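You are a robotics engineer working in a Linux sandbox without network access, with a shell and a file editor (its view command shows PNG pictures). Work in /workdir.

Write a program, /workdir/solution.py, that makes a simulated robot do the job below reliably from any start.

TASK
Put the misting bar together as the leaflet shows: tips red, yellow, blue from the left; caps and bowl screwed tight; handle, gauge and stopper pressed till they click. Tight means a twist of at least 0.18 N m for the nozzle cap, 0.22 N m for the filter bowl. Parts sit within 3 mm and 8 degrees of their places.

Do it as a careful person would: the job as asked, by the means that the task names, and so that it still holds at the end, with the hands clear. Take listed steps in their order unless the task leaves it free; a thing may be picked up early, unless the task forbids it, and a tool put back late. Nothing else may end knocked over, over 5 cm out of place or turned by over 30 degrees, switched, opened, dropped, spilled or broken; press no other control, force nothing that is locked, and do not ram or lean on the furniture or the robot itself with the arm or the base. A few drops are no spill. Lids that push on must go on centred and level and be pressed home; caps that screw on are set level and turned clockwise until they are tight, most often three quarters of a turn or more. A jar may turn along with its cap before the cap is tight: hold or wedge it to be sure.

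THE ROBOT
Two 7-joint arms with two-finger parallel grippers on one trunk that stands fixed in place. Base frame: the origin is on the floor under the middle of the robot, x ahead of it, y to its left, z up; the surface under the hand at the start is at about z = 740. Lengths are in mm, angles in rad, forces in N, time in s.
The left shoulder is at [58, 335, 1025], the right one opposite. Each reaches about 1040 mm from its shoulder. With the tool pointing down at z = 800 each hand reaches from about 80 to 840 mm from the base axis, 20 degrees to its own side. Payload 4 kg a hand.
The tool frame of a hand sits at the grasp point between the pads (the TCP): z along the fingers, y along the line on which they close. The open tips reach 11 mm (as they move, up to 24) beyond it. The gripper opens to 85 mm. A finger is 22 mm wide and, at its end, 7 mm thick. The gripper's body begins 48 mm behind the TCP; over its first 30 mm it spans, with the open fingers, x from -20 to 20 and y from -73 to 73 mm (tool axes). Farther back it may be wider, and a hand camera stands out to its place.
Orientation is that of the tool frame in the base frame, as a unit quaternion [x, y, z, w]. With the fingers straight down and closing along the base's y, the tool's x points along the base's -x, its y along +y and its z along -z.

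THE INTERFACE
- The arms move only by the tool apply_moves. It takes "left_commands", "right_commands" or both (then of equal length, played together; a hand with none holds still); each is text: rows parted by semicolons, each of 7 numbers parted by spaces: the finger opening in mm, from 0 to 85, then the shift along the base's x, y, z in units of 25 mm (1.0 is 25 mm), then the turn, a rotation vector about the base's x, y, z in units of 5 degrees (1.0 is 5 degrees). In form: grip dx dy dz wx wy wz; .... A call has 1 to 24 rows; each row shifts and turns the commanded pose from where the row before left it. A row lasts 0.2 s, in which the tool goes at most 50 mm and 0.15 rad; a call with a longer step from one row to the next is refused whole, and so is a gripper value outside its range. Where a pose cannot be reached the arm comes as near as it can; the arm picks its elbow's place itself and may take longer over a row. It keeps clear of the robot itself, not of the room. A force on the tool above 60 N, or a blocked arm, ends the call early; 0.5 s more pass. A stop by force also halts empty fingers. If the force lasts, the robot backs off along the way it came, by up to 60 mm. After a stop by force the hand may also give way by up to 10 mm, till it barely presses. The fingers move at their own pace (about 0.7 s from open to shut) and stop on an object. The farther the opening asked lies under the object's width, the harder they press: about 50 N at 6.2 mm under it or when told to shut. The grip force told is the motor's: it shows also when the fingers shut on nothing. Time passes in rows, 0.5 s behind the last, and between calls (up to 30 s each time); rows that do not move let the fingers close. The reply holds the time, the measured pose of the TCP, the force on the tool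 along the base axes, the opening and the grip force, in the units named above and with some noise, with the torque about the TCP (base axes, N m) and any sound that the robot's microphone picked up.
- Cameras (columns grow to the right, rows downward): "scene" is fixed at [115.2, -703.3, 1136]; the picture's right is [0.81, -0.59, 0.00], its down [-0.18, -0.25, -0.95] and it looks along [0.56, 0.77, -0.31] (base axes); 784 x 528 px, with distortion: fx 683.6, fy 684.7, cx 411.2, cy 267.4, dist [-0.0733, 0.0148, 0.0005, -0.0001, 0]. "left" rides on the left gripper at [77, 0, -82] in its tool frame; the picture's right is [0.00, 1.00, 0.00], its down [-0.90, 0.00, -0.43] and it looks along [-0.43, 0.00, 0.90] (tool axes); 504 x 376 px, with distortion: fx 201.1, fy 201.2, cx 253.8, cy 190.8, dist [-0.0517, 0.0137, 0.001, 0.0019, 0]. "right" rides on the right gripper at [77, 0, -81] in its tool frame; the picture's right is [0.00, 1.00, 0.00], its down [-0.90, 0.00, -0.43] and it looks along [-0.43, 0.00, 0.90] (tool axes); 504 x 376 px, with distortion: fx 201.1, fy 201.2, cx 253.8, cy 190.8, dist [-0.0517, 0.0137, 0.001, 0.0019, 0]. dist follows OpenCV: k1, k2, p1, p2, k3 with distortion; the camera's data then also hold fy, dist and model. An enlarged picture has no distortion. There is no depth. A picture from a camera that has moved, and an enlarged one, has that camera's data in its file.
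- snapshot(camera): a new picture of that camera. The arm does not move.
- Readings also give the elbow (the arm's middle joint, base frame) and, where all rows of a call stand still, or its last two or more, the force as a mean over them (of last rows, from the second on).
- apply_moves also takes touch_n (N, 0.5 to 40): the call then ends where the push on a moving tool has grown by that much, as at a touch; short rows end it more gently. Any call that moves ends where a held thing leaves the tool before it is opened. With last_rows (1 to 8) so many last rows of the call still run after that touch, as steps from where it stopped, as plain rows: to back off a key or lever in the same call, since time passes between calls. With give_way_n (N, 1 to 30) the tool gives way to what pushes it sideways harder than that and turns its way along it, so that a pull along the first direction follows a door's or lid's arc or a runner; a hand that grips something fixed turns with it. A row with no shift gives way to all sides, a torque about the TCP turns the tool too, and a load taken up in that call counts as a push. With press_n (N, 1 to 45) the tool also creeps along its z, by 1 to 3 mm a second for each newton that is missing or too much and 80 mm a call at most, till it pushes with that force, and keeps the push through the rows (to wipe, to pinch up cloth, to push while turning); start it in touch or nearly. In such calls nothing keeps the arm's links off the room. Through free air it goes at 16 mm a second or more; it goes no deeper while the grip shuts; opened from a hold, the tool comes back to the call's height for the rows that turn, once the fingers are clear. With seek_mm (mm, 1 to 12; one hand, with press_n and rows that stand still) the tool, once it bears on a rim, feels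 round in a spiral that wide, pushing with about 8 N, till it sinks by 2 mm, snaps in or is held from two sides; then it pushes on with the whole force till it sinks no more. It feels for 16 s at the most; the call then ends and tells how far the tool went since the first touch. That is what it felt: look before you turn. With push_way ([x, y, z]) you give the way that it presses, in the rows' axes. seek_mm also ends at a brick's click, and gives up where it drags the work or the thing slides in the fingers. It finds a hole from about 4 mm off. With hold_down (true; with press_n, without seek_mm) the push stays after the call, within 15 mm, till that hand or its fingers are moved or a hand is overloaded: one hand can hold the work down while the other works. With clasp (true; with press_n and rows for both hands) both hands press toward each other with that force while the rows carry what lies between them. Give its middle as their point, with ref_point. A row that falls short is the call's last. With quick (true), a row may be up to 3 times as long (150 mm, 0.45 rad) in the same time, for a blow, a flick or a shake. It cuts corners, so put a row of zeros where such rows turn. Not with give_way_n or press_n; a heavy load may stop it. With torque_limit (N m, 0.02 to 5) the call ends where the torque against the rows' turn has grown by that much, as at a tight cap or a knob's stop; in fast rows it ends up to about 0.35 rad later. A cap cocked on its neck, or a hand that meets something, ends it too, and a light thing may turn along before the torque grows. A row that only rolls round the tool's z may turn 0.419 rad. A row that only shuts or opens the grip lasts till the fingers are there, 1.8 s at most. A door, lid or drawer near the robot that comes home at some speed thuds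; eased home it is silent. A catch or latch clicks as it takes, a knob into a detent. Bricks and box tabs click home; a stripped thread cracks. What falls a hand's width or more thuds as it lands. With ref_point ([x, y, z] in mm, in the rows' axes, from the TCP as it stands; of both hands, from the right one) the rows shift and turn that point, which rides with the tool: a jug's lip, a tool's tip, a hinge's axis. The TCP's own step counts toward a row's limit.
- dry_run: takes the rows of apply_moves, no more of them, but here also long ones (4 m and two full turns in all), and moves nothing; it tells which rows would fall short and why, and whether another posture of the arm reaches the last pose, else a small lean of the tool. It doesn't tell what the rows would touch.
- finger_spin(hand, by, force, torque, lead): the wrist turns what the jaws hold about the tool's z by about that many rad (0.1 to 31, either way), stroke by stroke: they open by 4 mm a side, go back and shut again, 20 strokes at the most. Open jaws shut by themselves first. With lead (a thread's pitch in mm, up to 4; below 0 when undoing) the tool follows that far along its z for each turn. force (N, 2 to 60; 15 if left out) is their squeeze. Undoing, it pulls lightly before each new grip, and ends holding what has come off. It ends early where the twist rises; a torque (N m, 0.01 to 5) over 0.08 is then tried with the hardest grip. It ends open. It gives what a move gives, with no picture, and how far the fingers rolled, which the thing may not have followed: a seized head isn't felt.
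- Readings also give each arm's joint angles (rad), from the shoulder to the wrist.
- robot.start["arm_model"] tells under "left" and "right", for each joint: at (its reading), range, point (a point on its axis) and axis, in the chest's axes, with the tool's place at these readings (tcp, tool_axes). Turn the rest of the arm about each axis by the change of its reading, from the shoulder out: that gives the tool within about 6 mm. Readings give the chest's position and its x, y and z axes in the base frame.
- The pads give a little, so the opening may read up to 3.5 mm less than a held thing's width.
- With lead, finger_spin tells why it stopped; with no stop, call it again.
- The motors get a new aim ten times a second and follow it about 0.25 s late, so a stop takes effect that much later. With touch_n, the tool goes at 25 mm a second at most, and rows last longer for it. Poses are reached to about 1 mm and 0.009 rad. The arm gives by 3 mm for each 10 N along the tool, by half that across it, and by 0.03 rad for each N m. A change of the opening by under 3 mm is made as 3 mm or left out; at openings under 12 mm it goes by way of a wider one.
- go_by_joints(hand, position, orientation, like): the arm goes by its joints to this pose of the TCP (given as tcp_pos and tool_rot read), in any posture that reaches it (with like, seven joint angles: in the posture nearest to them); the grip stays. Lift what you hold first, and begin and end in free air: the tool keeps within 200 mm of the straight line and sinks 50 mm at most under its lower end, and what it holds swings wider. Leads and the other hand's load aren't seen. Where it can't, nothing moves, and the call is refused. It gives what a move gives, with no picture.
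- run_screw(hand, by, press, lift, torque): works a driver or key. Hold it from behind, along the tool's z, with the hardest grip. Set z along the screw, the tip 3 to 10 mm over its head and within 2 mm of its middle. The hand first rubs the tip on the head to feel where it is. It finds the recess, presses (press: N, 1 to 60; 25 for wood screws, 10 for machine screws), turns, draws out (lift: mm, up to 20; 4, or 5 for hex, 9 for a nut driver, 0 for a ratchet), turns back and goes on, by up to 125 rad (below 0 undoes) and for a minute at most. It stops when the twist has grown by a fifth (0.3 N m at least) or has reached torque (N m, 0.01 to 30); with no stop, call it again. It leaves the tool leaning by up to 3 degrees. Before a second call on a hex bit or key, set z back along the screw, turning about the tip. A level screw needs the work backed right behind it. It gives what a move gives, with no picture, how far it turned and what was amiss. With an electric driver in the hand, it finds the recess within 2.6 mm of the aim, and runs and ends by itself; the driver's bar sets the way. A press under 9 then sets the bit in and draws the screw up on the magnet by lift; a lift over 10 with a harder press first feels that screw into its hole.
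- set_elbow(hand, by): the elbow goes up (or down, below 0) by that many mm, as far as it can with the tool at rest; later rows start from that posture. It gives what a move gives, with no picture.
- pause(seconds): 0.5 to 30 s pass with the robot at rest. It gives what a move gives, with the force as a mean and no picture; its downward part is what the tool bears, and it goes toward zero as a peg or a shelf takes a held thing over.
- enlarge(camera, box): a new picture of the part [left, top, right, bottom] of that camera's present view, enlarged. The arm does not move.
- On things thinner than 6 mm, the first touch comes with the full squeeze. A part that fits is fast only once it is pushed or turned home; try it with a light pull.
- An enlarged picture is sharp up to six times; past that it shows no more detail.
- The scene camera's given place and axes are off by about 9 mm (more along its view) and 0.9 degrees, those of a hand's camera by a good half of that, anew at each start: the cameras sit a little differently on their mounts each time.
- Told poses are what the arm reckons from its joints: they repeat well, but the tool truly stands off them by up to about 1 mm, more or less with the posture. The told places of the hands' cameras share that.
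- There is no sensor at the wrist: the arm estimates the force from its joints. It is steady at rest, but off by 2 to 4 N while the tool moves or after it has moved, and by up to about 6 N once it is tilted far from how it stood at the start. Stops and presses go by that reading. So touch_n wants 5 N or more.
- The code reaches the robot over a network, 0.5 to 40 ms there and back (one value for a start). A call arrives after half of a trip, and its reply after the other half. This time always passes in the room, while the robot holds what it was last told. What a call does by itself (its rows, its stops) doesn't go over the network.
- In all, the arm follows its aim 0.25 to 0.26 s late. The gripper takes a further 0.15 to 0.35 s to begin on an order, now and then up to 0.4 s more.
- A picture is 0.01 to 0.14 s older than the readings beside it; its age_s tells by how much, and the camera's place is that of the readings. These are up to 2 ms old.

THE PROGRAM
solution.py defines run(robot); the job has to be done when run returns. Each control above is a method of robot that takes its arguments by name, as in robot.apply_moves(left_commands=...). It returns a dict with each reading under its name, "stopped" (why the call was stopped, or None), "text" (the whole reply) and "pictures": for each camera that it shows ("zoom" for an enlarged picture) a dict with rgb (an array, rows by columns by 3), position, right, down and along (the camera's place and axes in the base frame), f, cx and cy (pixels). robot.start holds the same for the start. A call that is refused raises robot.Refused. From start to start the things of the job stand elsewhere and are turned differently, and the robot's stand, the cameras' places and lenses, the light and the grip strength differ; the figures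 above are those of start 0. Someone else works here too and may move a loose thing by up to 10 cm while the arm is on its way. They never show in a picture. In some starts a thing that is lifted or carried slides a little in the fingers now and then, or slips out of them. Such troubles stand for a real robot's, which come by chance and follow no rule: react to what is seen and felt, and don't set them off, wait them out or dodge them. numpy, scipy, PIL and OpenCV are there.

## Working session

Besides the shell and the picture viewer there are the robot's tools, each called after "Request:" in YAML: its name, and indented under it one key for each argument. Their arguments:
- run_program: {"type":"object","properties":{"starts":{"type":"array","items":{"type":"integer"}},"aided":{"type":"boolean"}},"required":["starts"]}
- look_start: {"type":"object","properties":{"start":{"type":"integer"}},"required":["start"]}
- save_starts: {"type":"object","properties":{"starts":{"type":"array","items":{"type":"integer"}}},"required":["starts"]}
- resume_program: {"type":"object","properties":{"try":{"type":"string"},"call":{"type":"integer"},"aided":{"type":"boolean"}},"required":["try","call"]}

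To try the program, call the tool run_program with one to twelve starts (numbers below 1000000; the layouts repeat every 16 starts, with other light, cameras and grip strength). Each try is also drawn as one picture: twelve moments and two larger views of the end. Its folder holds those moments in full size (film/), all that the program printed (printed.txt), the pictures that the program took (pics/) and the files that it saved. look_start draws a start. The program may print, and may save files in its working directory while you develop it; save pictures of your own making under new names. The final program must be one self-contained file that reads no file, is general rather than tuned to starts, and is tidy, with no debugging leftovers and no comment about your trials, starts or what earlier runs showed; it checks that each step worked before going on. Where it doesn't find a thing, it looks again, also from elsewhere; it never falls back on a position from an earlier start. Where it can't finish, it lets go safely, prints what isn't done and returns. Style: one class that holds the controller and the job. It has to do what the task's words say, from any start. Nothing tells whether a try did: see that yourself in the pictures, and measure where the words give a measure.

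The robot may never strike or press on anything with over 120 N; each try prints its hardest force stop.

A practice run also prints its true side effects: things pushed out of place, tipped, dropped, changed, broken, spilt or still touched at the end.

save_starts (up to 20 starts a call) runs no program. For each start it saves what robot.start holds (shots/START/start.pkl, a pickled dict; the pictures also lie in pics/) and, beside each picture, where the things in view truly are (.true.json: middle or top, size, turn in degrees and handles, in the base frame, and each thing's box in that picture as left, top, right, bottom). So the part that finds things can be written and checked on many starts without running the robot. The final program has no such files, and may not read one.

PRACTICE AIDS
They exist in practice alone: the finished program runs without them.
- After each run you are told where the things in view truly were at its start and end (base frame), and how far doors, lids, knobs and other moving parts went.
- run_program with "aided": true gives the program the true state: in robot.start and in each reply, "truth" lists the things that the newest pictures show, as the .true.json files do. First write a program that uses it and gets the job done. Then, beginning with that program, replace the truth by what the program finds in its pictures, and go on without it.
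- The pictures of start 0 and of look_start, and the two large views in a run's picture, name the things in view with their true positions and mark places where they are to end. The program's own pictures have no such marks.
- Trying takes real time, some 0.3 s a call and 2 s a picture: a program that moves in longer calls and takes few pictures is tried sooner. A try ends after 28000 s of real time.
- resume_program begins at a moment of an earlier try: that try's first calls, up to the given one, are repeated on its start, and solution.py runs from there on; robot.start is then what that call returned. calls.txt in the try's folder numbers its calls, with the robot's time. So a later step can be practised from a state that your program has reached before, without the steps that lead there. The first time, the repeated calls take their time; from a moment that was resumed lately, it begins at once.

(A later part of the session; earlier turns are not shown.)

```bash
cd /workdir && wc -l src/*.py && cat src/f_job.py | sed -n 1,420p
```

```text
   262 src/a_geometry.py
   100 src/b_models.py
   224 src/c_vision.py
   329 src/d_search.py
   419 src/e_planning.py
   679 src/f_job.py
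  2013 total
# ---------------------------------------------------------------- the job

ATTEMPTS = 20
STROKE = 240.0
# Place, yaw and forward tilt of the left hand as it surveys the table; the right hand mirrors them.
LOOKOUTS = [((440, 400, 1080), 25, 0), ((700, 280, 1060), 0, 15), ((470, 130, 1080), 0, 0)]
TILES = [[left, top, left + 200, top + 149] for top in (0, 105) for left in (0, 152, 304)]


class MistingBarJob:
    """Drives the robot, one hand at a time, and carries out the leaflet's steps.

    A step that doesn't go as planned raises RuntimeError; the part is then looked for and taken afresh.
    """

    def __init__(self, robot):
        self.robot, self.readings = robot, dict(robot.start)
        self.openings = dict.fromkeys(HANDS, 85.0)
        self.mounts = dict.fromkeys(HANDS, np.zeros(6))
        self.gains = {hand: white_balance(robot.start["pictures"][hand]["rgb"]) for hand in HANDS}
        self.load = None  # the part in the fingers, in the tool's frame
        self.surveys, self.clicked = 0, False
        self.bar, self.ground = None, np.full(MAP_SIZE, TABLE + 150, np.float32)
        self.loose, self.fitted, self.done = [], {}, set()
        self.lost_at = self.dropped_at = None
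        self.tried = []  # the ways that were taken in the present step
        self.first_views = {}
        for self.hand in HANDS:
            self.first_views[self.hand] = self.view(robot.start["pictures"][self.hand])

    # ------------------------------------------------------------ readings and moves

    def call(self, name, **arguments):
        try:
            reply = getattr(self.robot, name)(**arguments)
        except self.robot.Refused as refusal:
            log('REFUSED', name, str(refusal)[:300])  #DBG
            raise RuntimeError(f"the robot refused {name}") from refusal
        self.readings.update(reply)
        self.clicked |= any(line.startswith("heard") and "snap" in line for line in reply["text"].splitlines())
        return reply

    def reading(self, name):
        return np.array(self.readings[f"{self.hand}_{name}"], float)

    def tool(self):
        return pose(Rotation.from_quat(self.reading("tool_rot")).as_matrix(), self.reading("tcp_pos"))

    def roll(self):
        return np.degrees(self.reading("joint angles")[6]) + 180

    def wrist_flipped(self):
        """Whether the wrist is bent the other way than when the camera was measured."""
        return self.reading("joint angles")[5] * self.first_views[self.hand].joints[5] < 0

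    def rows(self, poses):
        rows = (row(self.openings[self.hand], a, b) for a, b in zip(poses, poses[1:]))
        return {f"{self.hand}_commands": ";".join(rows)}

    def stand(self, rows, **options):
        self.call("apply_moves", **self.rows([self.tool()] * (rows + 1)), **options)

    def grip(self, opening):
        self.openings[self.hand] = opening
        self.stand(1)

    def holds(self, width):
        """Whether the fingers press on something of this width, or of any; inside the ring they feel nothing."""
        fits = -4.5 < self.reading("opening") - width < 2.5 if width else self.reading("opening") > 5
        return fits and self.reading("grip_force") > 5 or width == FROM_INSIDE.width

    def follow(self, path, stride=45.0, **options):
        """Moves the tool through the poses; tells whether a force stopped it on the way."""
        ahead = short_steps(self.tool(), path, stride)[1:]
        for _ in range(2 * len(ahead) + 1):
            poses = short_steps(self.tool(), ahead[:21], 49)[:24]
            stopped = self.call("apply_moves", **self.rows(poses + poses[-1:]), **options)["stopped"]
            if self.load and not self.holds(self.load.width):
                self.lost_at, self.dropped_at, self.load = self.tool().t, self.tool().t, None
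                raise RuntimeError("the part slipped out of the fingers")
            if stopped and "left the tool" not in stopped:
                return True
            if not stopped and apart(self.tool(), poses[-1]) > 16:
                log('short', self.tool(), poses[-1], self.readings['text'][:260].replace('\n', ' '))  #DBG
                raise RuntimeError("the arm fell short")
            gaps = [apart(self.tool() if stopped else poses[-1], stop) for stop in ahead[:21]]
            ahead = ahead[int(np.argmin(gaps or [0])) + (not stopped):]
            if not ahead:
                break
        return False

    def sink(self, goal, force, leeway, stride=4.0):
        """Lowers the tool to the goal or to a touch, and tells how far above the goal it ends.

        A touch that comes more than the leeway too early counts only if it comes again at the same height.
        """
        last = np.inf
        for _ in range(6):
            over = shifted(goal, (self.tool().t[2] - goal.t[2] - 2) * UP)
            self.follow([over, goal], stride, touch_n=force)
            gap = self.tool().t[2] - goal.t[2]
            log('sink', gap, self.reading('contact_force'))  #DBG
            if gap < leeway or abs(gap - last) < 1.3:
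                break
            last = gap
            self.follow([shifted(goal, (gap + 5) * UP)])
        return gap

    def heights(self, without=None):
        things = [thing for thing in self.loose + list(self.fitted.values()) if thing is not without]
        return stamp(self.ground.copy(), things)

    def path(self, start, goal, roll, load, heights, other_way=False):
        points = [BODY_POINTS[::3], finger_points(50)[::15], finger_points(0)[::30]]
        points += [placed(load, load.shape.few[:80])] if load else []
        return route(self.hand, start, goal, roll, np.concatenate(points), heights, other_way)

    def in_reach(self, path):
        poses = [self.tool()]
        for stop in path:
            poses += [stop] if apart(stop, poses[-1]) > 0.2 else []
        try:
            return len(poses) == 1 or "every row is in reach" in self.call("dry_run", **self.rows(poses))["text"]
        except RuntimeError:
            return False

    def travel(self, goal, opening=None):
        """Takes the tool to a pose, over whatever stands in between."""
        heights = margins(self.heights())[-1]
        paths = (self.path(self.tool(), goal, self.roll(), self.load, heights, way) for way in (False, True))
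        path = next(filter(self.in_reach, paths), None)
        if path is None:
            raise RuntimeError("the arm can't get there")
        if opening is not None:
            self.openings[self.hand] = opening
        if self.follow(path):
            raise RuntimeError("the arm met something")

    def park(self, afresh=False):
        """Takes the hand out of the way; afresh also brings the arm back to its first posture."""
        parking = PARKING[self.hand]
        if apart(self.tool(), parking) > 20:
            with suppress(RuntimeError):
                self.travel(parking, 85)
        if apart(self.tool(), parking) > 20 or afresh:
            with suppress(RuntimeError):
                self.follow([raised(self.hand, self.tool(), 1000)])
            for shift in lattice([0, 50, 100], [0], [0, 40, 80]):
                with suppress(RuntimeError):
                    self.call("go_by_joints", hand=self.hand, position=(parking.t + shift).tolist(),
                              orientation=Rotation.from_matrix(parking.R).as_quat().tolist(),
                              like=self.first_views[self.hand].joints.tolist())
                    break

    def use(self, hand):
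        if hand != self.hand:
            self.park()
            self.hand = hand

    def can_go(self, way, part, heights):
        """Whether the arm reaches all along a way."""
        over = hover(way.take, part) if part else way.take
        path = self.path(self.tool(), over, self.roll(), None, heights) + [way.take]
        if way.put:
            load = Record(shape=part.shape, **vars(compose(inverse(way.take), part)))
            path += self.path(way.take, hover(way.put, entry=way.target.entry), posture(self.hand, way.take)[2],
                              load, heights) + [way.put]
        return self.in_reach(path)

    def choose(self, ways, part=None):
        """The cheapest way that the arm can go, if possible an untried one, with its hand in use; or None."""
        def cost(way):
            return way.cost + 1.5 * sum(alike(way, other) for other in self.tried if part)

        heights, ways = margins(self.heights())[-1], sorted(ways, key=cost)
        preferred = sorted(ways, key=lambda way: cost(way) + 0.6 * (way.hand != self.hand))
        for hand in dict.fromkeys(way.hand for way in preferred):
            self.use(hand)
            for afresh, patience in [(False, 2)] * (not self.wrist_flipped()) + [(True, 16)]:
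                if afresh:
                    self.park(afresh)
                left = [way for way in ways if way.hand == hand]
                while left and patience:
                    way = left[0]
                    if self.can_go(way, part, heights):
                        log('way', way.hand, way.cost, 'failed', afresh, patience, way.take, way.put)  #DBG
                        self.tried.append(Record(take=way.take, put=way.put))
                        return way
                    log('dry', way.hand, way.cost, way.take, way.put, self.readings['text'][:300])  #DBG
                    left, patience = [other for other in left if not alike(way, other)], patience - 1
        return None

    def go_to_one(self, ways, part=None, opening=85):
        """Goes to the cheapest of these poses that is in reach, or hovers there over a part."""
        way = self.choose(ways, part)
        if way is None:
            raise RuntimeError("no hand reaches the place")
        self.travel(hover(way.take, part) if part else way.take, opening)
        return way

    # ------------------------------------------------------------ looking

    def view(self, picture):
        view = read_picture(picture, self.gains[self.hand])
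        view.hand, view.tool, view.joints = self.hand, self.tool(), self.reading("joint angles")
        view.blockers = np.concatenate([finger_boxes(self.reading("opening")), BODY_BOXES[:1]]) + [-2, 2]
        remount(view, self.mounts[self.hand])
        return view

    def enlarged(self, box):
        return self.view(self.call("enlarge", camera=self.hand, box=[int(side) for side in box])["pictures"]["zoom"])

    def look(self, point, size):
        """An enlarged view around a point that shows about size mm from top to bottom."""
        first, tool = self.first_views[self.hand], self.tool()
        point = placed(first.tool, (point - tool.t) @ tool.R)
        frame = np.array(first.soft.shape[1::-1])
        half = np.clip(size * pixels_per_mm(first, point) / frame[1], 0.17, 1) * frame / 2
        centre = np.clip(project(first, point), half, frame - half)
        return self.enlarged(np.r_[centre - half, centre + half])

    def look_round(self, point, distance, take_views, *maybe_there):
        """Views of a point from two sides, with the arm also keeping clear of things that may be there."""
        views, known = [], self.loose
        self.loose = known + list(maybe_there)
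        try:
            for _ in range(2):
                self.go_to_one(vantages(point, distance, margins(self.heights()), views[-1:]))
                views += take_views()
        finally:
            self.loose = known
        return views

    def tiles(self):
        return [self.enlarged(box) for box in TILES]

    def survey(self):
        """Looks over the whole table, each time from other places, and finds the bar, the trays and the parts."""
        shift = np.array([[0, 0, 0], [-40, 70, -40], [40, -50, -30]])[self.surveys % 3]
        self.surveys += 1
        overviews, tiles = [], []
        for hand in sorted(HANDS, key=lambda hand: hand != self.hand):
            self.use(hand)
            for place, yaw, tilt in LOOKOUTS:
                R = tilted(-tilt) @ yawed(yaw * SIDES[hand]) @ DOWN
                self.travel(pose(R, (place + shift) * [1, SIDES[hand], 1]), 85)
                overviews.append(self.view(self.call("snapshot", camera=hand)["pictures"][hand]))
                tiles += self.tiles()
        if self.bar is None:
            self.locate_bar(tiles, overviews)
        bare = height_map(self.bar, [])
        found = [find_behind(overviews, overviews + tiles, self.bar, name, bare) for name in SURROUNDINGS]
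        log('surroundings', found)  #DBG
        self.ground, self.loose = height_map(self.bar, [thing for thing in found if thing]), []
        self.loose = find_parts(tiles, list(self.fitted.values()), self.heights())
        log('parts', self.loose)  #DBG

    def locate_bar(self, tiles, overviews):
        """Finds the bar, and from views of its ports all round also how the cameras truly sit on the hands."""
        bar, close_views = find_bar(tiles), []

        def adjust(bar, names, reach):
            marks = port_marks(tiles + close_views, bar, names, reach) if bar else []
            if len(marks) < 6:
                raise RuntimeError("the bar isn't to be seen")
            bar, self.mounts = calibrate(marks, bar)
            log('calibrated', len(marks), bar, self.mounts)  #DBG
            for view in tiles + overviews + close_views + list(self.first_views.values()):
                remount(view, self.mounts[view.hand])
            return bar

        bar = adjust(bar, ("drain", "gauge", "filter"), 16)
        for hand in sorted(HANDS, key=lambda hand: hand != self.hand):
            self.use(hand)
            ports = sorted((station(bar, name).t + PORT_HEIGHT * UP for name in ("nozzle 3", "nozzle 1", "valve")),
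                           key=lambda point: -SIDES[hand] * point[1])
            for yaw, distance in ((50, 290), (140, 230), (230, 250)):
                with suppress(RuntimeError):
                    self.travel(vantage(ports[0], yawed(yaw * SIDES[hand]) @ DOWN, distance))
                    close_views += [self.look(point, 190) for point in ports[:2]]
        self.bar = adjust(adjust(bar, STATIONS, 4.5), STATIONS, 2)

    def look_for_lost(self, point):
        """Looks round a point for the parts that are missing."""
        self.lost_at = None
        with suppress(RuntimeError):
            views = self.look_round(np.r_[point[:2], TABLE + 15], 300, self.tiles)
            found = find_parts(views, self.loose + list(self.fitted.values()), self.heights())
            log('found nearby', found)  #DBG
            self.loose += found

    def parts_for(self, seat):
        """The loose parts that fit a seat; a lost one is looked for where it was, then everywhere, then on the seat."""
        if self.lost_at is not None:
            self.look_for_lost(self.lost_at)
        if not any(part.name == seat.name for part in self.loose):
            self.survey()
        parts = [part for part in self.loose if part.name == seat.name]
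        if not parts:
            self.lost_at = seat.t
            raise RuntimeError("it isn't to be seen")
        return parts

    def lose(self, part):
        self.lost_at = middle(part)
        self.replace(part)

    def replace(self, part, by=None):
        """Notes that a loose part lies otherwise than was thought, or that it is gone."""
        self.loose = [other for other in self.loose if other is not part] + [by] * (by is not None)

    def confirm(self, part, take):
        """Looks at the part under the hand; returns it and the tool's pose for it, as it truly lies."""
        seen = recognise(part, [self.look(middle(part), part.shape.span + 25)], self.heights(part))
        log('confirm', part, seen)  #DBG
        if seen.score < 0.42:
            self.lose(part)
            raise RuntimeError("it isn't where it was")
        self.replace(part, seen)
        corrected = compose(seen, compose(inverse(part), take))
        if apart(corrected, take) > 18 or np.linalg.norm(middle(seen) - middle(part)) > 5:
            raise RuntimeError("it lies otherwise than it seemed")
        return seen, corrected

    def true_shift(self, base):
        """By how much a thing on the bar is off its reckoned place, as this hand sees it from here."""
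        view = self.look(base.t + min(base.shape.bounds[2, 1], PORT_HEIGHT) * UP, np.ptp(base.shape.bounds[0]) + 30)
        view.slack = 0.1
        if self.load:
            points = placed(self.load, self.load.shape.few)
            view.blockers = np.concatenate([view.blockers, [np.c_[points.min(0) - 1, points.max(0) + 1]]])
        above = [part for part in self.fitted.values() if part.t[2] > base.t[2] and part.shape is not base.shape]
        heights = stamp(np.full(MAP_SIZE, TABLE, np.float32), above)
        seen = refine(base, [view], spread([1.5, 1.5, 0.2], 0.1), (3, 2, 1.4, 1, 0.8), heights)
        log('base', base.name, seen.t - base.t, seen.score, seen.evidence)  #DBG
        return (seen.t - base.t) * [1, 1, 0] * (seen.score > 0.4 and seen.evidence > 0.05)

    def look_at_load(self):
        """A view of the part in the fingers, in the tool's frame."""
        tool = self.tool()
        view = self.look(placed(tool, middle(self.load)), self.load.shape.span + 20)
        view.eye, view.axes = (view.eye - tool.t) @ tool.R, tool.R.T @ view.axes
        view.tool, view.slack = pose(np.eye(3), np.zeros(3)), 0.1
        return view

    def measure_load(self):
        """Sees how the part sits in the fingers; if it seems to have slid, once more against another background."""
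        start, views = self.tool(), [self.look_at_load()]
        seen = find_held(self.load, views)
        log('load', *[Record(**{**vars(p), **vars(compose(start, p))}) for p in (self.load, seen)], 'shift', middle(seen) - middle(self.load), 'turn', np.degrees(twist(seen.R @ self.load.R.T)))  #DBG
        if seen.score < 0.5 or apart(seen, self.load) > 11:
            self.follow([raised(self.hand, start, start.t[2] + 80)], 20)
            seen = find_held(self.load, views + [self.look_at_load()])
            log('again', *[Record(**{**vars(p), **vars(compose(self.tool(), p))}) for p in (seen,)], 'shift', middle(seen) - middle(self.load), 'turn', np.degrees(twist(seen.R @ self.load.R.T)))  #DBG
            self.follow([start], 20)
        if seen.score > 0.5:
            self.load.R, self.load.t = seen.R, seen.t

    def inspect(self, seat):
        """The part on a seat, as seen from here or, if in doubt, from two other sides; None if it isn't there."""
        needed = 0.66 if seat.name == "yellow tip" else 0.5  # the bare strainer looks a little like that tip
        view, heights = self.look(middle(seat), seat.shape.span + 25), self.heights(seat)
        part = fit_part(seat, [view], heights, spread(1.5, [4, 4, 8]), (3.5, 2.5, 1.8, 1.2, 1, 1))
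        log('seated', seat, part, part.evidence, is_seated(part, seat))  #DBG
        if part.score < needed or not is_seated(part, seat):
            views = self.look_round(middle(seat), 210, lambda: [self.look(middle(seat), seat.shape.span + 45)], seat)
            part = find_perched(seat, views, heights)
            log('perched', part, is_seated(part, seat))  #DBG
        return part if part.score > needed else None

    # ------------------------------------------------------------ handling the parts

    def plan(self, parts, seat):
        """The best of these parts to take and the way to move it: to the seat, or first to a better position."""
        maps = [margins(self.heights(part)) for part in parts]
        ways = [transfers(part, [aim_at(seat)], room) for part, room in zip(parts, maps)]
        for limit in (6, np.inf):
            for k in sorted(range(len(parts)), key=lambda k: cheapest(ways[k])):
                if limit > 6:
                    ways[k] = sorted(ways[k] + detours(parts[k], aim_at(seat), maps[k]), key=lambda way: way.cost)
                way = self.choose([way for way in ways[k] if way.cost < limit], parts[k])
                if way:
                    return parts[k], way
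        return parts[0], None

    def plan_for_ring(self, ring, seat):
        """The way to take the ring from inside to its seat, or else by its wall to where it can be taken so."""
        maps = margins(self.heights(ring))
        ways = transfers(ring, [aim_at(seat)], maps) if is_level(ring) and not ring.leaning else []
        return (self.choose(ways, ring)
                or self.choose(transfers(ring, ring_stops(ring, seat, maps), maps, ring_pinches()), ring))

    def make_room(self, part):
        """Frees a part that is hemmed in: lifts it out with a rough hold, moves a neighbour aside or rakes it out."""
        def distance(other):
            return np.linalg.norm(middle(other) - middle(part))

        maps = margins(self.heights(part))
        way = self.choose(rough_holds(part, maps), part)
        if way:
            log('ROUGH')  #DBG
            self.take(part, way)
            self.carry_clear(way)
            return self.free_the_hand()
        for other in sorted(self.loose, key=distance):
            if 0 < distance(other) < 70 and other.name not in ("green tip", "ring"):
                ways = transfers(other, lay_bys(other.name, self.heights()), margins(self.heights(other)))
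                way = self.choose(ways, other)
                if way:
                    return self.move(other, way)
        return self.rake(part, maps)

    def rake(self, part, maps):
        """Sets the closed fingers behind a part, or on it, and draws it away from what it lies against."""
        try:
            way = self.go_to_one(rakes(part, maps), part, 0)
            log('RAKE', way.take.t - middle(part), way.stroke)  #DBG
            self.sink(way.take, 7, 4, 3)
            self.follow([shifted(self.tool(), way.stroke)], 3, touch_n=14)
            self.follow([hover(self.tool(), part)], 15)
```

```bash
cd /workdir && sed -n 420,680p src/f_job.py
```

```text
            self.follow([hover(self.tool(), part)], 15)
        finally:
            self.lose(part)

    def take(self, part, way):
        grip = way.grip
        self.travel(hover(way.take, part), grip.near)
        part, way.take = self.confirm(part, way.take)
        leeway = 3 + grip.beyond
        free = self.sink(shifted(way.take, -grip.beyond * UP), 8, leeway, 5) < leeway
        if free:
            self.grip(grip.tight)
        log('gripped', free, grip.width, self.reading('opening'), self.reading('grip_force'), self.tool().t - way.take.t)  #DBG
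        if not (free and self.holds(grip.width)):
            self.let_go(grip, part)
            self.lose(part)
            raise RuntimeError("the fingers didn't get hold of it")
        self.replace(part)
        held = compose(inverse(way.take), part)
        held.t += (way.take.t - self.tool().t) @ way.take.R * [1, 0, 1]
        self.load = Record(name=part.name, shape=part.shape, width=grip.width, grip=grip, **vars(held))
        self.follow([shifted(self.tool(), 12 * UP)], 6)

    def let_go(self, grip, part=None):
        self.load = None
        self.grip(grip.loose)
        self.follow([hover(self.tool(), part)], 20)

    def put(self, way):
        """Sets the load in its target, aiming by sight and going down by touch."""
        target, beyond = way.target, 6.0
        leeway = np.clip(0.4 * target.entry, 3.5, 7)
        for _ in range(2):
            self.travel(hover(landing(way.put, self.load, target), entry=target.entry))
            self.measure_load()
            shift = self.true_shift(target.base) if target.base else np.zeros(3)
            goal = landing(self.tool(), self.load, shifted(target, shift))
            if angle(goal.R[:, 2], way.put.R[:, 2]) > 17:
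                raise RuntimeError("it has swung in the fingers")
            self.follow([shifted(goal, (target.entry + 14) * UP), shifted(goal, (target.entry + 7) * UP)], 20)
            gap = self.sink(shifted(goal, -beyond * UP), 6, beyond + leeway, 2.5) - beyond
            if gap > leeway and target.entry:
                self.stand(2, press_n=8, seek_mm=4, push_way=[0, 0, -1])
                log('seek', self.tool().t - goal.t, self.tool())  #DBG
                gap = self.tool().t[2] - goal.t[2]
            log('put', target.name, _, 'gap', gap)  #DBG
            if 1.3 - beyond < gap < leeway or not target.base:
                return
            self.follow([hover(self.tool())], 20)
        raise RuntimeError("it doesn't go in")

    def carry_clear(self, way):
        """Takes the load over the open table, or else back to where it came from, turned as it was taken."""
        for spot in (free_spot(self.heights()), way.take.t):
            with suppress(RuntimeError):
                return self.travel(hover(pose(way.take.R, np.r_[spot[:2], way.take.t[2]])))

    def move(self, part, way):
        """Carries a part to the way's target."""
        self.take(part, way)
        try:
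            self.put(way)
        except RuntimeError:
            if self.load:
                self.carry_clear(way)
            raise
        self.let_go(way.grip, way.target)
        if way.target.base is None:
            spot = middle(way.target)
            self.loose.append(resting(part.name, way.target.R, spot, self.ground[cells(spot)]))
            if round(angle(way.target.R[:, 2], UP)) not in KINDS[part.name].rests:
                self.lose(self.loose[-1])

    def raise_ring(self, ring, seat):
        """Tips the ring on its post, where it lies too snug to be taken by its wall."""
        way = self.go_to_one(ring_presses(ring, seat, margins(self.heights(ring))), ring, 55)
        seen, press = self.confirm(ring, way.take)
        self.grip(0)
        self.follow([shifted(press, 16 * UP), shifted(press, 11 * UP)], 20)
        self.sink(press, 7, 2, 1.2)
        self.follow([shifted(self.tool(), 3 * unit((press.t - seen.t) * [1, 1, 0]) + 15 * UP), hover(press)], 15)
        self.grip(55)
        view, heights = self.look(middle(seen), 75), self.heights(seen)
        tipped = shifted(way.outcome, seen.t - ring.t)
        options = [fit_part(guess, [view], heights, spread([3, 3, 0.8], [4, 4, 0.1]), (4, 3, 2, 1.2, 1))
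                   for guess in (sweep([tipped], [view], flat_shifts(4, 1), heights)[0], seen)]
        best = max(options, key=lambda option: option.score)
        best.leaning = True
        log('tipped', options)  #DBG
        self.replace(seen, best)

    def bring(self, seat):
        """Gets a part one step nearer to a seat; tells whether it may now be on it."""
        if self.lost_at is not None and np.linalg.norm((self.lost_at - seat.t)[:2]) < 45:
            self.lost_at = None
            return True
        parts = self.parts_for(seat)
        if seat.name == "ring" and is_on_post(parts[0]):
            self.raise_ring(parts[0], seat)
            return False
        part, way = (parts[0], self.plan_for_ring(parts[0], seat)) if seat.name == "ring" else self.plan(parts, seat)
        if way:
            self.move(part, way)
        else:
            self.make_room(part)
        return bool(way and way.target.base)

    def check(self, step):
        """Sees that a fitted part sits in its place; if not, it counts as loose again."""
        seat = self.fitted[step]
        part = self.inspect(seat)
        if part and is_seated(part, seat):
            return
        del self.fitted[step]
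        self.done.discard(step)
        if part:
            self.loose.append(part)
            raise RuntimeError(f"the {seat.name} sits askew")
        self.look_for_lost(seat.t)
        raise RuntimeError(f"the {seat.name} isn't in its place")

    def check_after_drop(self):
        """Sees that a falling part has knocked off none of those that sit loosely on the bar."""
        uppermost = {where: (name, where) for name, where in STEPS if (name, where) in self.done}
        for step in uppermost.values():
            if step[0] not in FASTENED and np.linalg.norm((self.fitted[step].t - self.dropped_at)[:2]) < 110:
                self.check(step)
        self.dropped_at = None

    def free_the_hand(self):
        """Sets down what the hand may still hold, and lifts it clear."""
        with suppress(RuntimeError):
            if self.load:
                self.sink(shifted(self.tool(), (TABLE - self.tool().t[2]) * UP), 7, 0, 6)
        with suppress(RuntimeError):
            if self.load:
                self.lost_at = placed(self.tool(), middle(self.load))
                self.let_go(self.load.grip)
            elif self.reading("grip_force") > 5 and self.reading("opening") > 3:
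                self.lost_at = self.tool().t
                self.grip(min(self.reading("opening") + OPEN_BY + 3, 85))
            self.follow([raised(self.hand, self.tool(), TABLE + 170)], 20)

    def twist_by(self, degrees, stride, rest=0, **options):
        """Turns the tool clockwise about the vertical; tells how far it got."""
        count, start = int(abs(degrees) / stride) + 1, self.tool()
        poses = [pose(R @ start.R, start.t) for R in yawed(np.linspace(0, -degrees, count + 1))]
        self.call("apply_moves", **self.rows(poses + poses[-1:] * rest), **options)
        return degrees / 2 + wrapped(heading(start.R[:, 0]) - heading(self.tool().R[:, 0]) - degrees / 2)

    def felt_twist(self, count):
        """The twist that the arm reads, as a mean over small turns."""
        twists = []
        for _ in range(count):
            self.twist_by(3, 4, rest=2)
            twists.append(self.reading("ft_torque")[2])
        log('twists', str(np.round(twists, 2).tolist()), self.reading('grip_force'))  #DBG
        return np.mean(twists)

    def screw(self, seat):
        """Turns a part down its thread, stroke by stroke, until it resists with more than the twist asked for."""
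        (needed, squeeze), width = THREADS[seat.name], KINDS[seat.name].grips[0][0]
        top = seat.t + seat.shape.bounds[2, 1] * UP
        grips = pose(yawed(BEARINGS) @ DOWN, np.tile(top + (tip_reach(width) - 18) * UP, (len(BEARINGS), 1)))
        way = self.go_to_one(visits(grips, width + 14, margins(self.heights(seat))), seat, width + 14)
        centre, turned, twist_felt = way.take.t + self.true_shift(seat), 0.0, 0.0
        while twist_felt < 1.15 * needed and turned < 2 * THREAD_TURN:
            self.twist_by(SIDES[self.hand] * (180 - self.roll()) - STROKE / 2 - 25, 22)
            sunk = THREAD_DEPTH * min(turned / THREAD_TURN, 1)
            self.follow([pose(yawed(swing_and_yaw(self.tool().R)[1]) @ DOWN, centre - sunk * UP)], 12)
            self.grip(squeeze)
            if not self.holds(width):
                raise RuntimeError("it isn't on its thread")
            wanted = np.clip(THREAD_TURN + 15 - turned, 45, STROKE)
            stroke = self.twist_by(wanted, 13, press_n=4, torque_limit=0.45)
            turned += max(stroke, 30)
            log('stroke', wanted, stroke, turned, self.tool().t, self.reading('ft_torque'), self.roll())  #DBG
            if turned > THREAD_TURN or stroke < wanted - 10:
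                self.twist_by(8, 2)
                twist_felt = self.felt_twist(6)
                self.grip(width + 14)
                twist_felt -= self.felt_twist(6)
                log('twist', twist_felt)  #DBG
            self.grip(width + 14)
        self.follow([hover(self.tool(), seat)], 20)
        if twist_felt < 1.15 * needed:
            raise RuntimeError("it doesn't get tight")
        seat.t = seat.base.t + (KINDS[seat.name].seat - THREAD_DEPTH) * UP

    def click(self, seat):
        """Presses on a part with the closed fingers, each time harder, until it has clicked."""
        top = seat.t + CLICKS[seat.name] * UP
        turns = seat.R @ yawed([0, 180] if seat.name == "handle" else BEARINGS) @ DOWN
        R = (turn(np.radians([0, -10, -20])[:, None] * seat.R[:, 1])[:, None] @ turns).reshape(-1, 3, 3)
        presses = pose(R, top - tip_reach(0) * R[:, :, 2])
        ways = visits(presses, 0, margins(self.heights(seat)), angle(R[:, :, 2], -UP) / 4)
        press = shifted(self.go_to_one(ways, seat, 0).take, self.true_shift(seat))
        for force, deeper in ((30, 0), (45, 0), (45, 3)):
            if not self.clicked:
                self.follow([shifted(press, 20 * UP), shifted(press, 12 * UP)], 20)
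                self.sink(shifted(press, -4 * UP), 7, 7, 2.5)
                self.stand(6, press_n=force, push_way=[0, 0, -1])
                log('pressed', force, self.clicked, self.tool().t - press.t, self.reading('contact_force'))  #DBG
                levels = np.r_[np.linspace(0, -deeper, 4), np.linspace(-deeper, force, 6)]
                self.call("apply_moves", **self.rows([shifted(press, level * UP) for level in levels]))
        self.follow([shifted(press, 15 * UP), hover(press, seat)], 15)
        if not self.clicked:
            raise RuntimeError("it doesn't click")
        self.grip(55)

    def advance(self, step):
        """Takes a step of the leaflet further, if all goes well to its end."""
        name, where = step
        if self.dropped_at is not None:
            self.check_after_drop()
        if step not in self.fitted:
            seat = seat_of(self.bar, name, where)
            if name.endswith("tip"):
                seat.base = self.fitted["strainer", where]
            if not self.bring(seat):
                return
            self.fitted[step] = seat
        self.check(step)
        if name in FASTENED:
            (self.screw if name in THREADS else self.click)(self.fitted[step])
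            self.check(step)
        self.done.add(step)

    def run(self):
        for self.hand in HANDS:
            with suppress(RuntimeError):
                self.park()
        while self.bar is None and self.surveys < 3:
            with suppress(RuntimeError, ValueError):
                self.survey()
        self.work()

    def work(self):
        attempts, last = dict.fromkeys(STEPS, ATTEMPTS * bool(self.bar)), None
        while True:
            firsts = {where: (name, where) for name, where in STEPS[::-1] if (name, where) not in self.done}
            step = next((step for step in STEPS if step in firsts.values() and attempts[step]), None)
            if step is None:
                break
            if step != last:
                last, self.tried, self.clicked = step, [], False
            attempts[step] -= 1
            try:
                self.advance(step)
            except (RuntimeError, ValueError) as mishap:
                print(f"{step[0]} for {step[1]}: {mishap}")
                self.free_the_hand()
        with suppress(RuntimeError):
            self.park()
        left = [f"{name} at {where}" for name, where in STEPS if (name, where) not in self.done]
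        print("Not done: " + ", ".join(left) if left else "The misting bar is complete.")


def run(robot):
    MistingBarJob(robot).run()
```

```bash
cd /workdir && cat src/d_search.py
```

```text
# ---------------------------------------------------------------- finding things

PLAN_X, PLAN_Y = np.arange(200.0, 1130, 3), np.arange(-720.0, 800, 3)
LEANS = (20, 40, 60, 77, 103, 120, 145)
LIKELY = 0.55


def plan_maps(views, colours, level, heights=None):
    """For each colour, how strongly the views show it over each cell of the table, at the heights in level."""
    grid = np.c_[lattice(PLAN_X, PLAN_Y), np.broadcast_to(level, len(PLAN_X) * len(PLAN_Y))]
    total, count = np.zeros((len(colours), len(grid)), np.float32), np.zeros(len(grid), np.float32)
    for view in views:
        shown = visible(view, grid, heights)
        pixels = project(view, grid[shown])
        count[shown] += 1
        for layer, colour in zip(total, colours):
            layer[shown] += lookup(colour_map(view, colour), pixels) / 255
    return dict(zip(colours, (total / np.maximum(count, 1)).reshape(-1, len(PLAN_X), len(PLAN_Y))))


def peaks(plan, size):
    """Places of the patches of about that size in a map, strongest first, leaving out long and broad areas."""
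    plan = np.minimum(*(cv2.morphologyEx(plan, cv2.MORPH_TOPHAT, np.ones(line, np.uint8))
                        for line in ((1, 25), (25, 1))))
    plan = cv2.GaussianBlur(plan, (0, 0), size / 9) - cv2.GaussianBlur(plan, (0, 0), size / 3)
    rows, columns = np.nonzero((plan == grown(plan, 5)) & (plan > 0.025))
    best = np.argsort(-plan[rows, columns])
    return np.c_[PLAN_X[rows[best]], PLAN_Y[columns[best]]]


def flat_shifts(reach, gap):
    side = np.arange(-round(reach / gap), round(reach / gap) + 1) * gap
    return lattice(side, side, [0.0])


def best_views(views, thing, count, heights=None):
    """The views that show the thing best, from different directions."""
    points, centre = placed(thing, thing.shape.few[:40]), middle(thing)
    merits = np.array([visible(view, points, heights).mean() ** 2 * np.sqrt(pixels_per_mm(view, centre))
                       for view in views])
    ways, chosen = np.array([view.eye - centre for view in views]), []
    while len(chosen) < count and merits.max() > 0.1:
        chosen.append(views[merits.argmax()])
        merits = merits * (angle(ways, ways[merits.argmax()]) > 5)
    return chosen


def sweep(things, views, shifts, heights=None):
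    """Each of these guesses at its best shift, best first."""
    side, results = round(len(shifts) ** 0.5), []
    for thing in things:
        marks = [agreement(view, thing, shifts, heights) for view in views]
        weights = np.array([shown ** 2 for _, shown in marks])
        exact = np.array([score for score, _ in marks], np.float32)
        loose = np.array([cv2.dilate(score.reshape(side, side), np.ones((3, 3))).ravel() for score in exact])
        total = weights @ (exact + loose) / (2 * max(weights.sum(), 0.3))
        results.append(make(thing.name, thing.shape, thing.R, thing.t + shifts[total.argmax()]))
        results[-1].score = total.max()
    return sorted(results, key=lambda thing: -thing.score)


def station(bar, name):
    along, shape = STATIONS[name]
    return make(name, shape, bar.R, placed(bar, np.array([0, along, 0])))


def bar_pieces(bar):
    lying = bar.R @ turn([-np.pi / 2, 0, 0])
    return ([station(bar, name) for name in STATIONS] + [make("board", BOARD, bar.R, bar.t)]
            + [make("pipe", pipe, lying, bar.t + PIPE_HEIGHT * UP) for pipe in PIPES]
            + [make("valve", VALVE_BODY, bar.R, station(bar, "valve").t)])


def find_bar(views):
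    """The bar, known by its two blue fittings on a dark pipe; None if the views don't show it."""
    spots = peaks(plan_maps(views, ["blue"], TABLE + 64)["blue"], 16)[:12]
    dark = plan_maps(views, ["dark"], TABLE + 38)["dark"]
    strips = lattice([0.0, -32, 32], np.arange(0.0, 440, 5), [0.0])
    best, best_score = None, 0.3
    for drain in spots:
        for gauge in spots[np.abs(np.linalg.norm(spots - drain, axis=1) - STATIONS["gauge"][0]) < 18]:
            bar = Record(R=yawed(heading(gauge - drain) - 90), t=np.r_[drain, TABLE])
            pipe, *sides = lookup(dark, (placed(bar, strips)[:, 1::-1] - [PLAN_Y[0], PLAN_X[0]]) / 3).reshape(3, -1)
            score = np.mean(pipe - np.mean(sides, 0))
            if score > best_score:
                best, best_score = bar, score
    return best


def port_marks(views, bar, names, reach):
    """Where the views show the tops of these stations, as (view, point in the bar's frame, pixel)."""
    marks = []
    for view in views:
        for name in names:
            guess = station(bar, name)
            if visible(view, placed(guess, guess.shape.few[:40])).all():
                found = refine(sweep([guess], [view], flat_shifts(reach, 1))[0], [view], spread([2, 2, 0.01], 0.01),
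                               (1.5, 1, 0.7))
                top = np.array([0, 0, PORT_HEIGHT])
                if found.score > 0.45:
                    marks.append((view, top + [0, STATIONS[name][0], 0],
                                  project(view, placed(found, top) + found.offsets[0])))
    return marks


def calibrate(marks, bar):
    """The bar's pose and the seat of each camera on its mount that explain the marks best."""
    eyes, axes = (np.array([getattr(view, key) for view, _, _ in marks]) for key in ("told_eye", "told_axes"))
    hands = np.array([HANDS.index(view.hand) for view, _, _ in marks])
    points = np.array([point for _, point, _ in marks])
    rays = np.array([(pixel - view.centre) / view.f for view, _, pixel in marks])
    # The bar's shift and turn; then for each hand its camera's shift and turn, and the error of its told place.
    scales = np.r_[50, 50, 10, np.tile([4, 4, 4, 0.012, 0.012, 0.012, 0.7, 0.7, 0.7], 2)]

    def unpack(x):
        x = x * scales
        return Record(R=yawed(x[2]) @ bar.R, t=bar.t + [x[0], x[1], 0]), x[3:].reshape(2, 9)

    def misfits(x):
        pose, own = unpack(x)
        own = own[hands]
        local = np.einsum("ni,nij->nj", placed(pose, points) - eyes - own[:, 6:], axes) - own[:, :3]
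        local = np.einsum("ni,nij->nj", local, turn(own[:, 3:6]))
        error = (local[:, :2] - rays * local[:, 2:]) / (local[:, 2:] / 400)
        return np.r_[(error / (1 + (error ** 2).sum(1, keepdims=True) / 4) ** 0.3).ravel(), x]

    pose, own = unpack(least_squares(misfits, np.zeros(len(scales))).x)
    return pose, dict(zip(HANDS, own[:, :6]))


def find_behind(overviews, views, bar, name, heights):
    """A tray or the leaflet; they stand behind the bar and roughly in line with it."""
    shape, lean, depths = SURROUNDINGS[name]
    found = []
    for spot in placed(bar, lattice(steps(*depths, 52), steps(-120, 600, 52), [0.0])):
        yaws = np.arange(-12, 13, 2) if lean else np.arange(-30, 31, 4)
        guesses = [make(name, shape, bar.R @ yawed(yaw) @ tilted(lean), spot) for yaw in yaws]
        chosen = best_views(overviews, guesses[len(yaws) // 2], 2)
        if chosen:
            found += sweep(guesses, chosen, flat_shifts(24, 4), heights)[:2]
    found = sorted(found, key=lambda thing: -thing.score)[:5]
    return max((refine(thing, best_views(views, thing, 4), spread([5, 5, 0.3], [0.1, 0.1, 2]), (7, 5, 3, 2, 2), heights)
                for thing in found), key=lambda thing: thing.score, default=None)


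def height_map(bar, surroundings):
    things = bar_pieces(bar) + surroundings
    things += [make("stand", LEAFLET_STAND, thing.R @ tilted(-SURROUNDINGS["leaflet"][1]), thing.t)
               for thing in surroundings if thing.name == "leaflet"]
    return stamp(np.full(MAP_SIZE, TABLE, np.float32), things)


def resting(name, R, spot, level):
    """A part turned by R with its middle over a spot and its lowest point at a level."""
    shape = KINDS[name].shape
    return make(name, shape, R, np.r_[spot[:2] - (R @ shape.middle)[:2], level - (shape.skin @ R[2]).min()])


def coloured_end(shape):
    """The point on a shape's axis at which its colour is to be seen when it lies on its side."""
    return (shape.underside or shape).tint[:, 2].mean() * UP


def levels_near(heights, spot):
    """The heights of the flat tops around a spot; a tray also holds things in its holes."""
    patch = heights[cells(spot[:2] + lattice(*[np.arange(-14, 15.0)] * 2))].round()
    levels, counts = np.unique(patch, return_counts=True)
    levels = list(levels[(counts > 45) & (levels < TABLE + 35)])
    return levels + [TABLE + 18] * (TABLE + 23 in levels)


def read_dial(gauge, views, spin):
    """Turns a gauge by up to spin so that its x axis points up the dial, and weighs the print into its score."""
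    flat = lattice(*[np.arange(-13, 13.1, 0.65)] * 2)
    flat = np.c_[flat, np.full(len(flat), 42.0)][np.linalg.norm(flat, axis=1) < 13]
    turns = yawed(sorted(np.arange(-spin, spin, 2.5), key=abs))
    local = flat @ turns
    radius, bearing = np.linalg.norm(flat[:, :2], axis=1), heading(local)
    arc = np.hypot(radius - 10.35, np.maximum(np.abs(bearing + 8) - 38, 0) / 5.5) - 1
    needle = radius * np.sin(np.radians(np.minimum(np.abs(wrapped(bearing - 135)), 90))) - 0.2
    ink = np.clip(0.5 - np.minimum(np.minimum(arc, needle), radius - 2) / 2, 0, 1)
    matches = []
    for view, offset in zip(views, gauge.offsets):
        points = placed(gauge, flat) + offset
        if angle(gauge.R[:, 2], view.eye - points[0]) < 65 and visible(view, points[::20]).mean() > 0.85:
            grey = lookup(view.soft, project(view, points)).sum(1, float)
            matches.append(unit(ink - ink.mean(1, keepdims=True)) @ unit(grey.mean() - grey))
    match = np.mean(matches, 0) if matches else np.array([gauge.score - 0.1])
    gauge.R = gauge.R @ turns[match.argmax()]
    gauge.score = min(0.45 * gauge.score + 0.62 * match.max(), 1)


def fit_part(guess, views, heights, doubt, reaches=(2.5, 1.8, 1.2, 1, 1), spin=180):
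    part = refine(guess, views, doubt, reaches, heights)
    if part.name == "gauge":
        read_dial(part, views, spin)
    return part


def plausibility(part, heights):
    """1 for a part that lies clear of the mapped things, and less the more it would reach into them."""
    points = placed(part, part.shape.few[:200])
    return min(1.0, 1.12 - np.mean(points[:, 2] < heights[cells(points)] - 6))


def is_propped(part, heights):
    """Whether anything is near enough for a part to lean on it."""
    return np.ptp(heights[cells(placed(part, 1.3 * part.shape.few - 0.3 * part.shape.middle))]) > 3


def identify(name, spot, views, heights, tilts):
    """The pose in which a part of this kind, with its coloured end near a spot, explains the views best; or None.

    At one of its rests a part keeps its tilt and stays on its support; at other tilts it leans freely.
    """
    def ranked(parts):
        for part in parts:
            part.score *= plausibility(part, heights)
        return sorted(parts, key=lambda part: -part.score)

    model, levels = KINDS[name], levels_near(heights, spot)
    views = best_views(views, resting(name, np.eye(3), spot, max(levels, default=TABLE)), 3, heights)
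    if not (levels and views and tilts):
        return None
    free, large = tilts[0] not in model.rests, model.shape.span > 60
    turns = [yawed(yaw) @ tilted(tilt) for tilt in tilts
             for yaw in range(0, 1 if model.round and tilt % 180 == 0 else 360, 30 if free and not large else 15)]
    offset = model.shape.middle - coloured_end(model.shape)
    guesses = [resting(name, R, spot[:2] + (R @ offset)[:2], level)
               for R in turns for level in (levels[:1] if free else levels)]
    shifts, ray = flat_shifts(12 + 9 * large, 1.5), views[0].eye - guesses[0].t
    if len(guesses) > 6:
        best = ranked(sweep(guesses, views[:1], shifts, heights))[:6 + 8 * free]
        lifts = (0, -6, 6, 12) if free and len(views) > 1 else (0,)
        guesses = [shifted(spun(one, yaw), lift * ray / ray[2])
                   for one in best for lift in lifts for yaw in ((0, -5, 5) if large else (0,))]
        shifts = flat_shifts(4.5, 1.5)
    guesses = [guess for guess in ranked(sweep(guesses, views, shifts, heights))[:3 + 3 * free] if guess.score > 0.35]
    if not guesses:
        return None
    doubt = spread([3, 3, 2], 12) if free else spread([3, 3, 0.7], [1, 1, 8])
    part = ranked([fit_part(one, views, heights, doubt) for one in guesses if one.score > guesses[0].score - 0.1])[0]
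    part.score *= min(0.7 + 0.2 * part.evidence, 1) - free * (0.03 if is_propped(part, heights) else 0.2)
    part.leaning = free
    return part


def recognise(part, views, heights):
    """A part as close views show it: near the pose it was thought to have, unless another one fits clearly better."""
    doubt = spread([2.5, 2.5, 1.2], 8) if part.leaning else spread([3, 3, 0.5], [0.7, 0.7, 8])
    same = fit_part(sweep([part], views, flat_shifts(6, 1.5), heights)[0], views, heights, doubt)
    same.leaning = part.leaning
    groups = [(tilt,) for tilt in KINDS[part.name].rests] + ([LEANS] if part.leaning or same.score < 0.68 else [])
    spot = placed(part, coloured_end(part.shape))
    rivals = filter(None, (identify(part.name, spot, views, heights, tilts) for tilts in groups))
    return max((rival for rival in rivals if rival.score > max(same.score + 0.04, 0.62)),
               key=lambda rival: rival.score, default=same)


def find_held(load, views):
    """The pose of a part in the fingers, where it may have slid or swung; all is in the tool's frame."""
    pads = (tip_reach(load.width) - 7) * UP
    swung = [make(load.name, load.shape, R @ load.R, pads + R @ (load.t - pads))
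             for R in tilted(np.r_[0, np.linspace(-55, 55, 12)])]
    guesses = swung[:1] + sweep(swung, views, flat_shifts(9, 1)[:, [0, 2, 1]])[:5]
    options = [fit_part(guess, views, None, spread([1.5, 1.2, 2], [1.5, 8, 3]), (3, 2.5, 1.8, 1.2, 1, 1), spin=5)
               for guess in guesses]
    return max(options, key=lambda option: option.score + 0.1 * (option is options[0]))


def find_perched(seat, views, heights):
    """The pose of a part that sits in, or askew on, its place."""
    leans = [np.zeros(3)] + [np.radians(tilt) * yawed(way)[:, 0] for tilt in (15, 35) for way in range(0, 360, 45)]
    guesses = [make(seat.name, seat.shape, turn(lean) @ seat.R, seat.t + lift * UP)
               for lift in (0, 4, 8, 13, 18) for lean in leans]
    guesses = [seat] + sweep(guesses, views, flat_shifts(7.5, 1.5), heights)[:4]
    part = max((fit_part(guess, views, heights, spread(3, 12), (3.5, 2.5, 1.8, 1.2, 1, 1)) for guess in guesses),
               key=lambda part: part.score)
    part.leaning = True
    return part


def is_seated(part, seat):
    symmetry = KINDS[part.name].symmetry
    spin = (heading(part.R[:, 0] @ seat.R) + symmetry / 2) % symmetry - symmetry / 2
    *aside, above = middle(part) - middle(seat)
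    return (np.hypot(*aside) < 3 and -9 < above < 4.3 and angle(part.R[:, 2], UP) < 7
            and (abs(spin) < 6.5 or symmetry < 90))


def overlapping(a, b):
    core = placed(a, 0.8 * a.shape.few + 0.2 * a.shape.middle)
    if "ring" in (a.name, b.name):  # it may lie round another part
        return inside(b.shape, (core - b.t) @ b.R).mean() > 0.3
    return inside(b.shape, (core - b.t) @ b.R).mean() > 0.05 or np.linalg.norm(middle(a) - middle(b)) < 12


def find_parts(views, known, heights):
    """The parts that the views show besides the known ones: first those at their usual rest, then the others."""
    parts, found = list(known), []

    def wanted(name):
        return KINDS[name].count - sum(part.name == name for part in parts)

    names = [name for name in KINDS if wanted(name) > 0]
    support = heights[cells(lattice(PLAN_X, PLAN_Y))]
    open_ground = grown(support.reshape(len(PLAN_X), -1), 1) < TABLE + 37
    colours = {KINDS[name].shape.colour for name in names} - {"pale"} | {"brass"}
    plans = plan_maps(views, sorted(colours), np.minimum(support + 12, TABLE + 38), heights)
    if "gauge" in names:
        layers = [plan_maps(views, ["brass"], support + level, heights)["brass"] for level in (6, 20, 34)]
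        plans["stem"] = np.max(layers, 0)
        plans["pale"] = 2 * plan_maps(views, ["green line"], support + 40, heights)["green line"] + np.mean(layers, 0)
    for stage, needed in enumerate((0.68, 0.68, 0.68, LIKELY)):
        spare = (6, 3, 2, 0)[stage] * (5 if sum(map(wanted, names)) < 3 else 1)
        for name in filter(wanted, names):
            model = KINDS[name]
            tilts = (model.rests[:1], model.rests[1:], LEANS, ())[stage]
            for sign in [model.shape.colour] + ["stem"] * (name == "gauge" and stage > 0):
                spots = [spot for spot in peaks(plans[sign] * open_ground, 25 if sign == "dark" else 15)
                         if all(np.linalg.norm(spot - middle(part)[:2]) > part.shape.span / 2.5 for part in parts)]
                count = 30 if tilts == (0,) and model.round else wanted(name) + spare
                found += filter(None, (identify(name, spot, views, heights, tilts) for spot in spots[:count]))
        for part in sorted(found, key=lambda part: -part.score):
            if part.score > needed and wanted(part.name) > 0 and not any(overlapping(part, other) for other in parts):
                parts.append(part)
    return parts[len(known):]
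```

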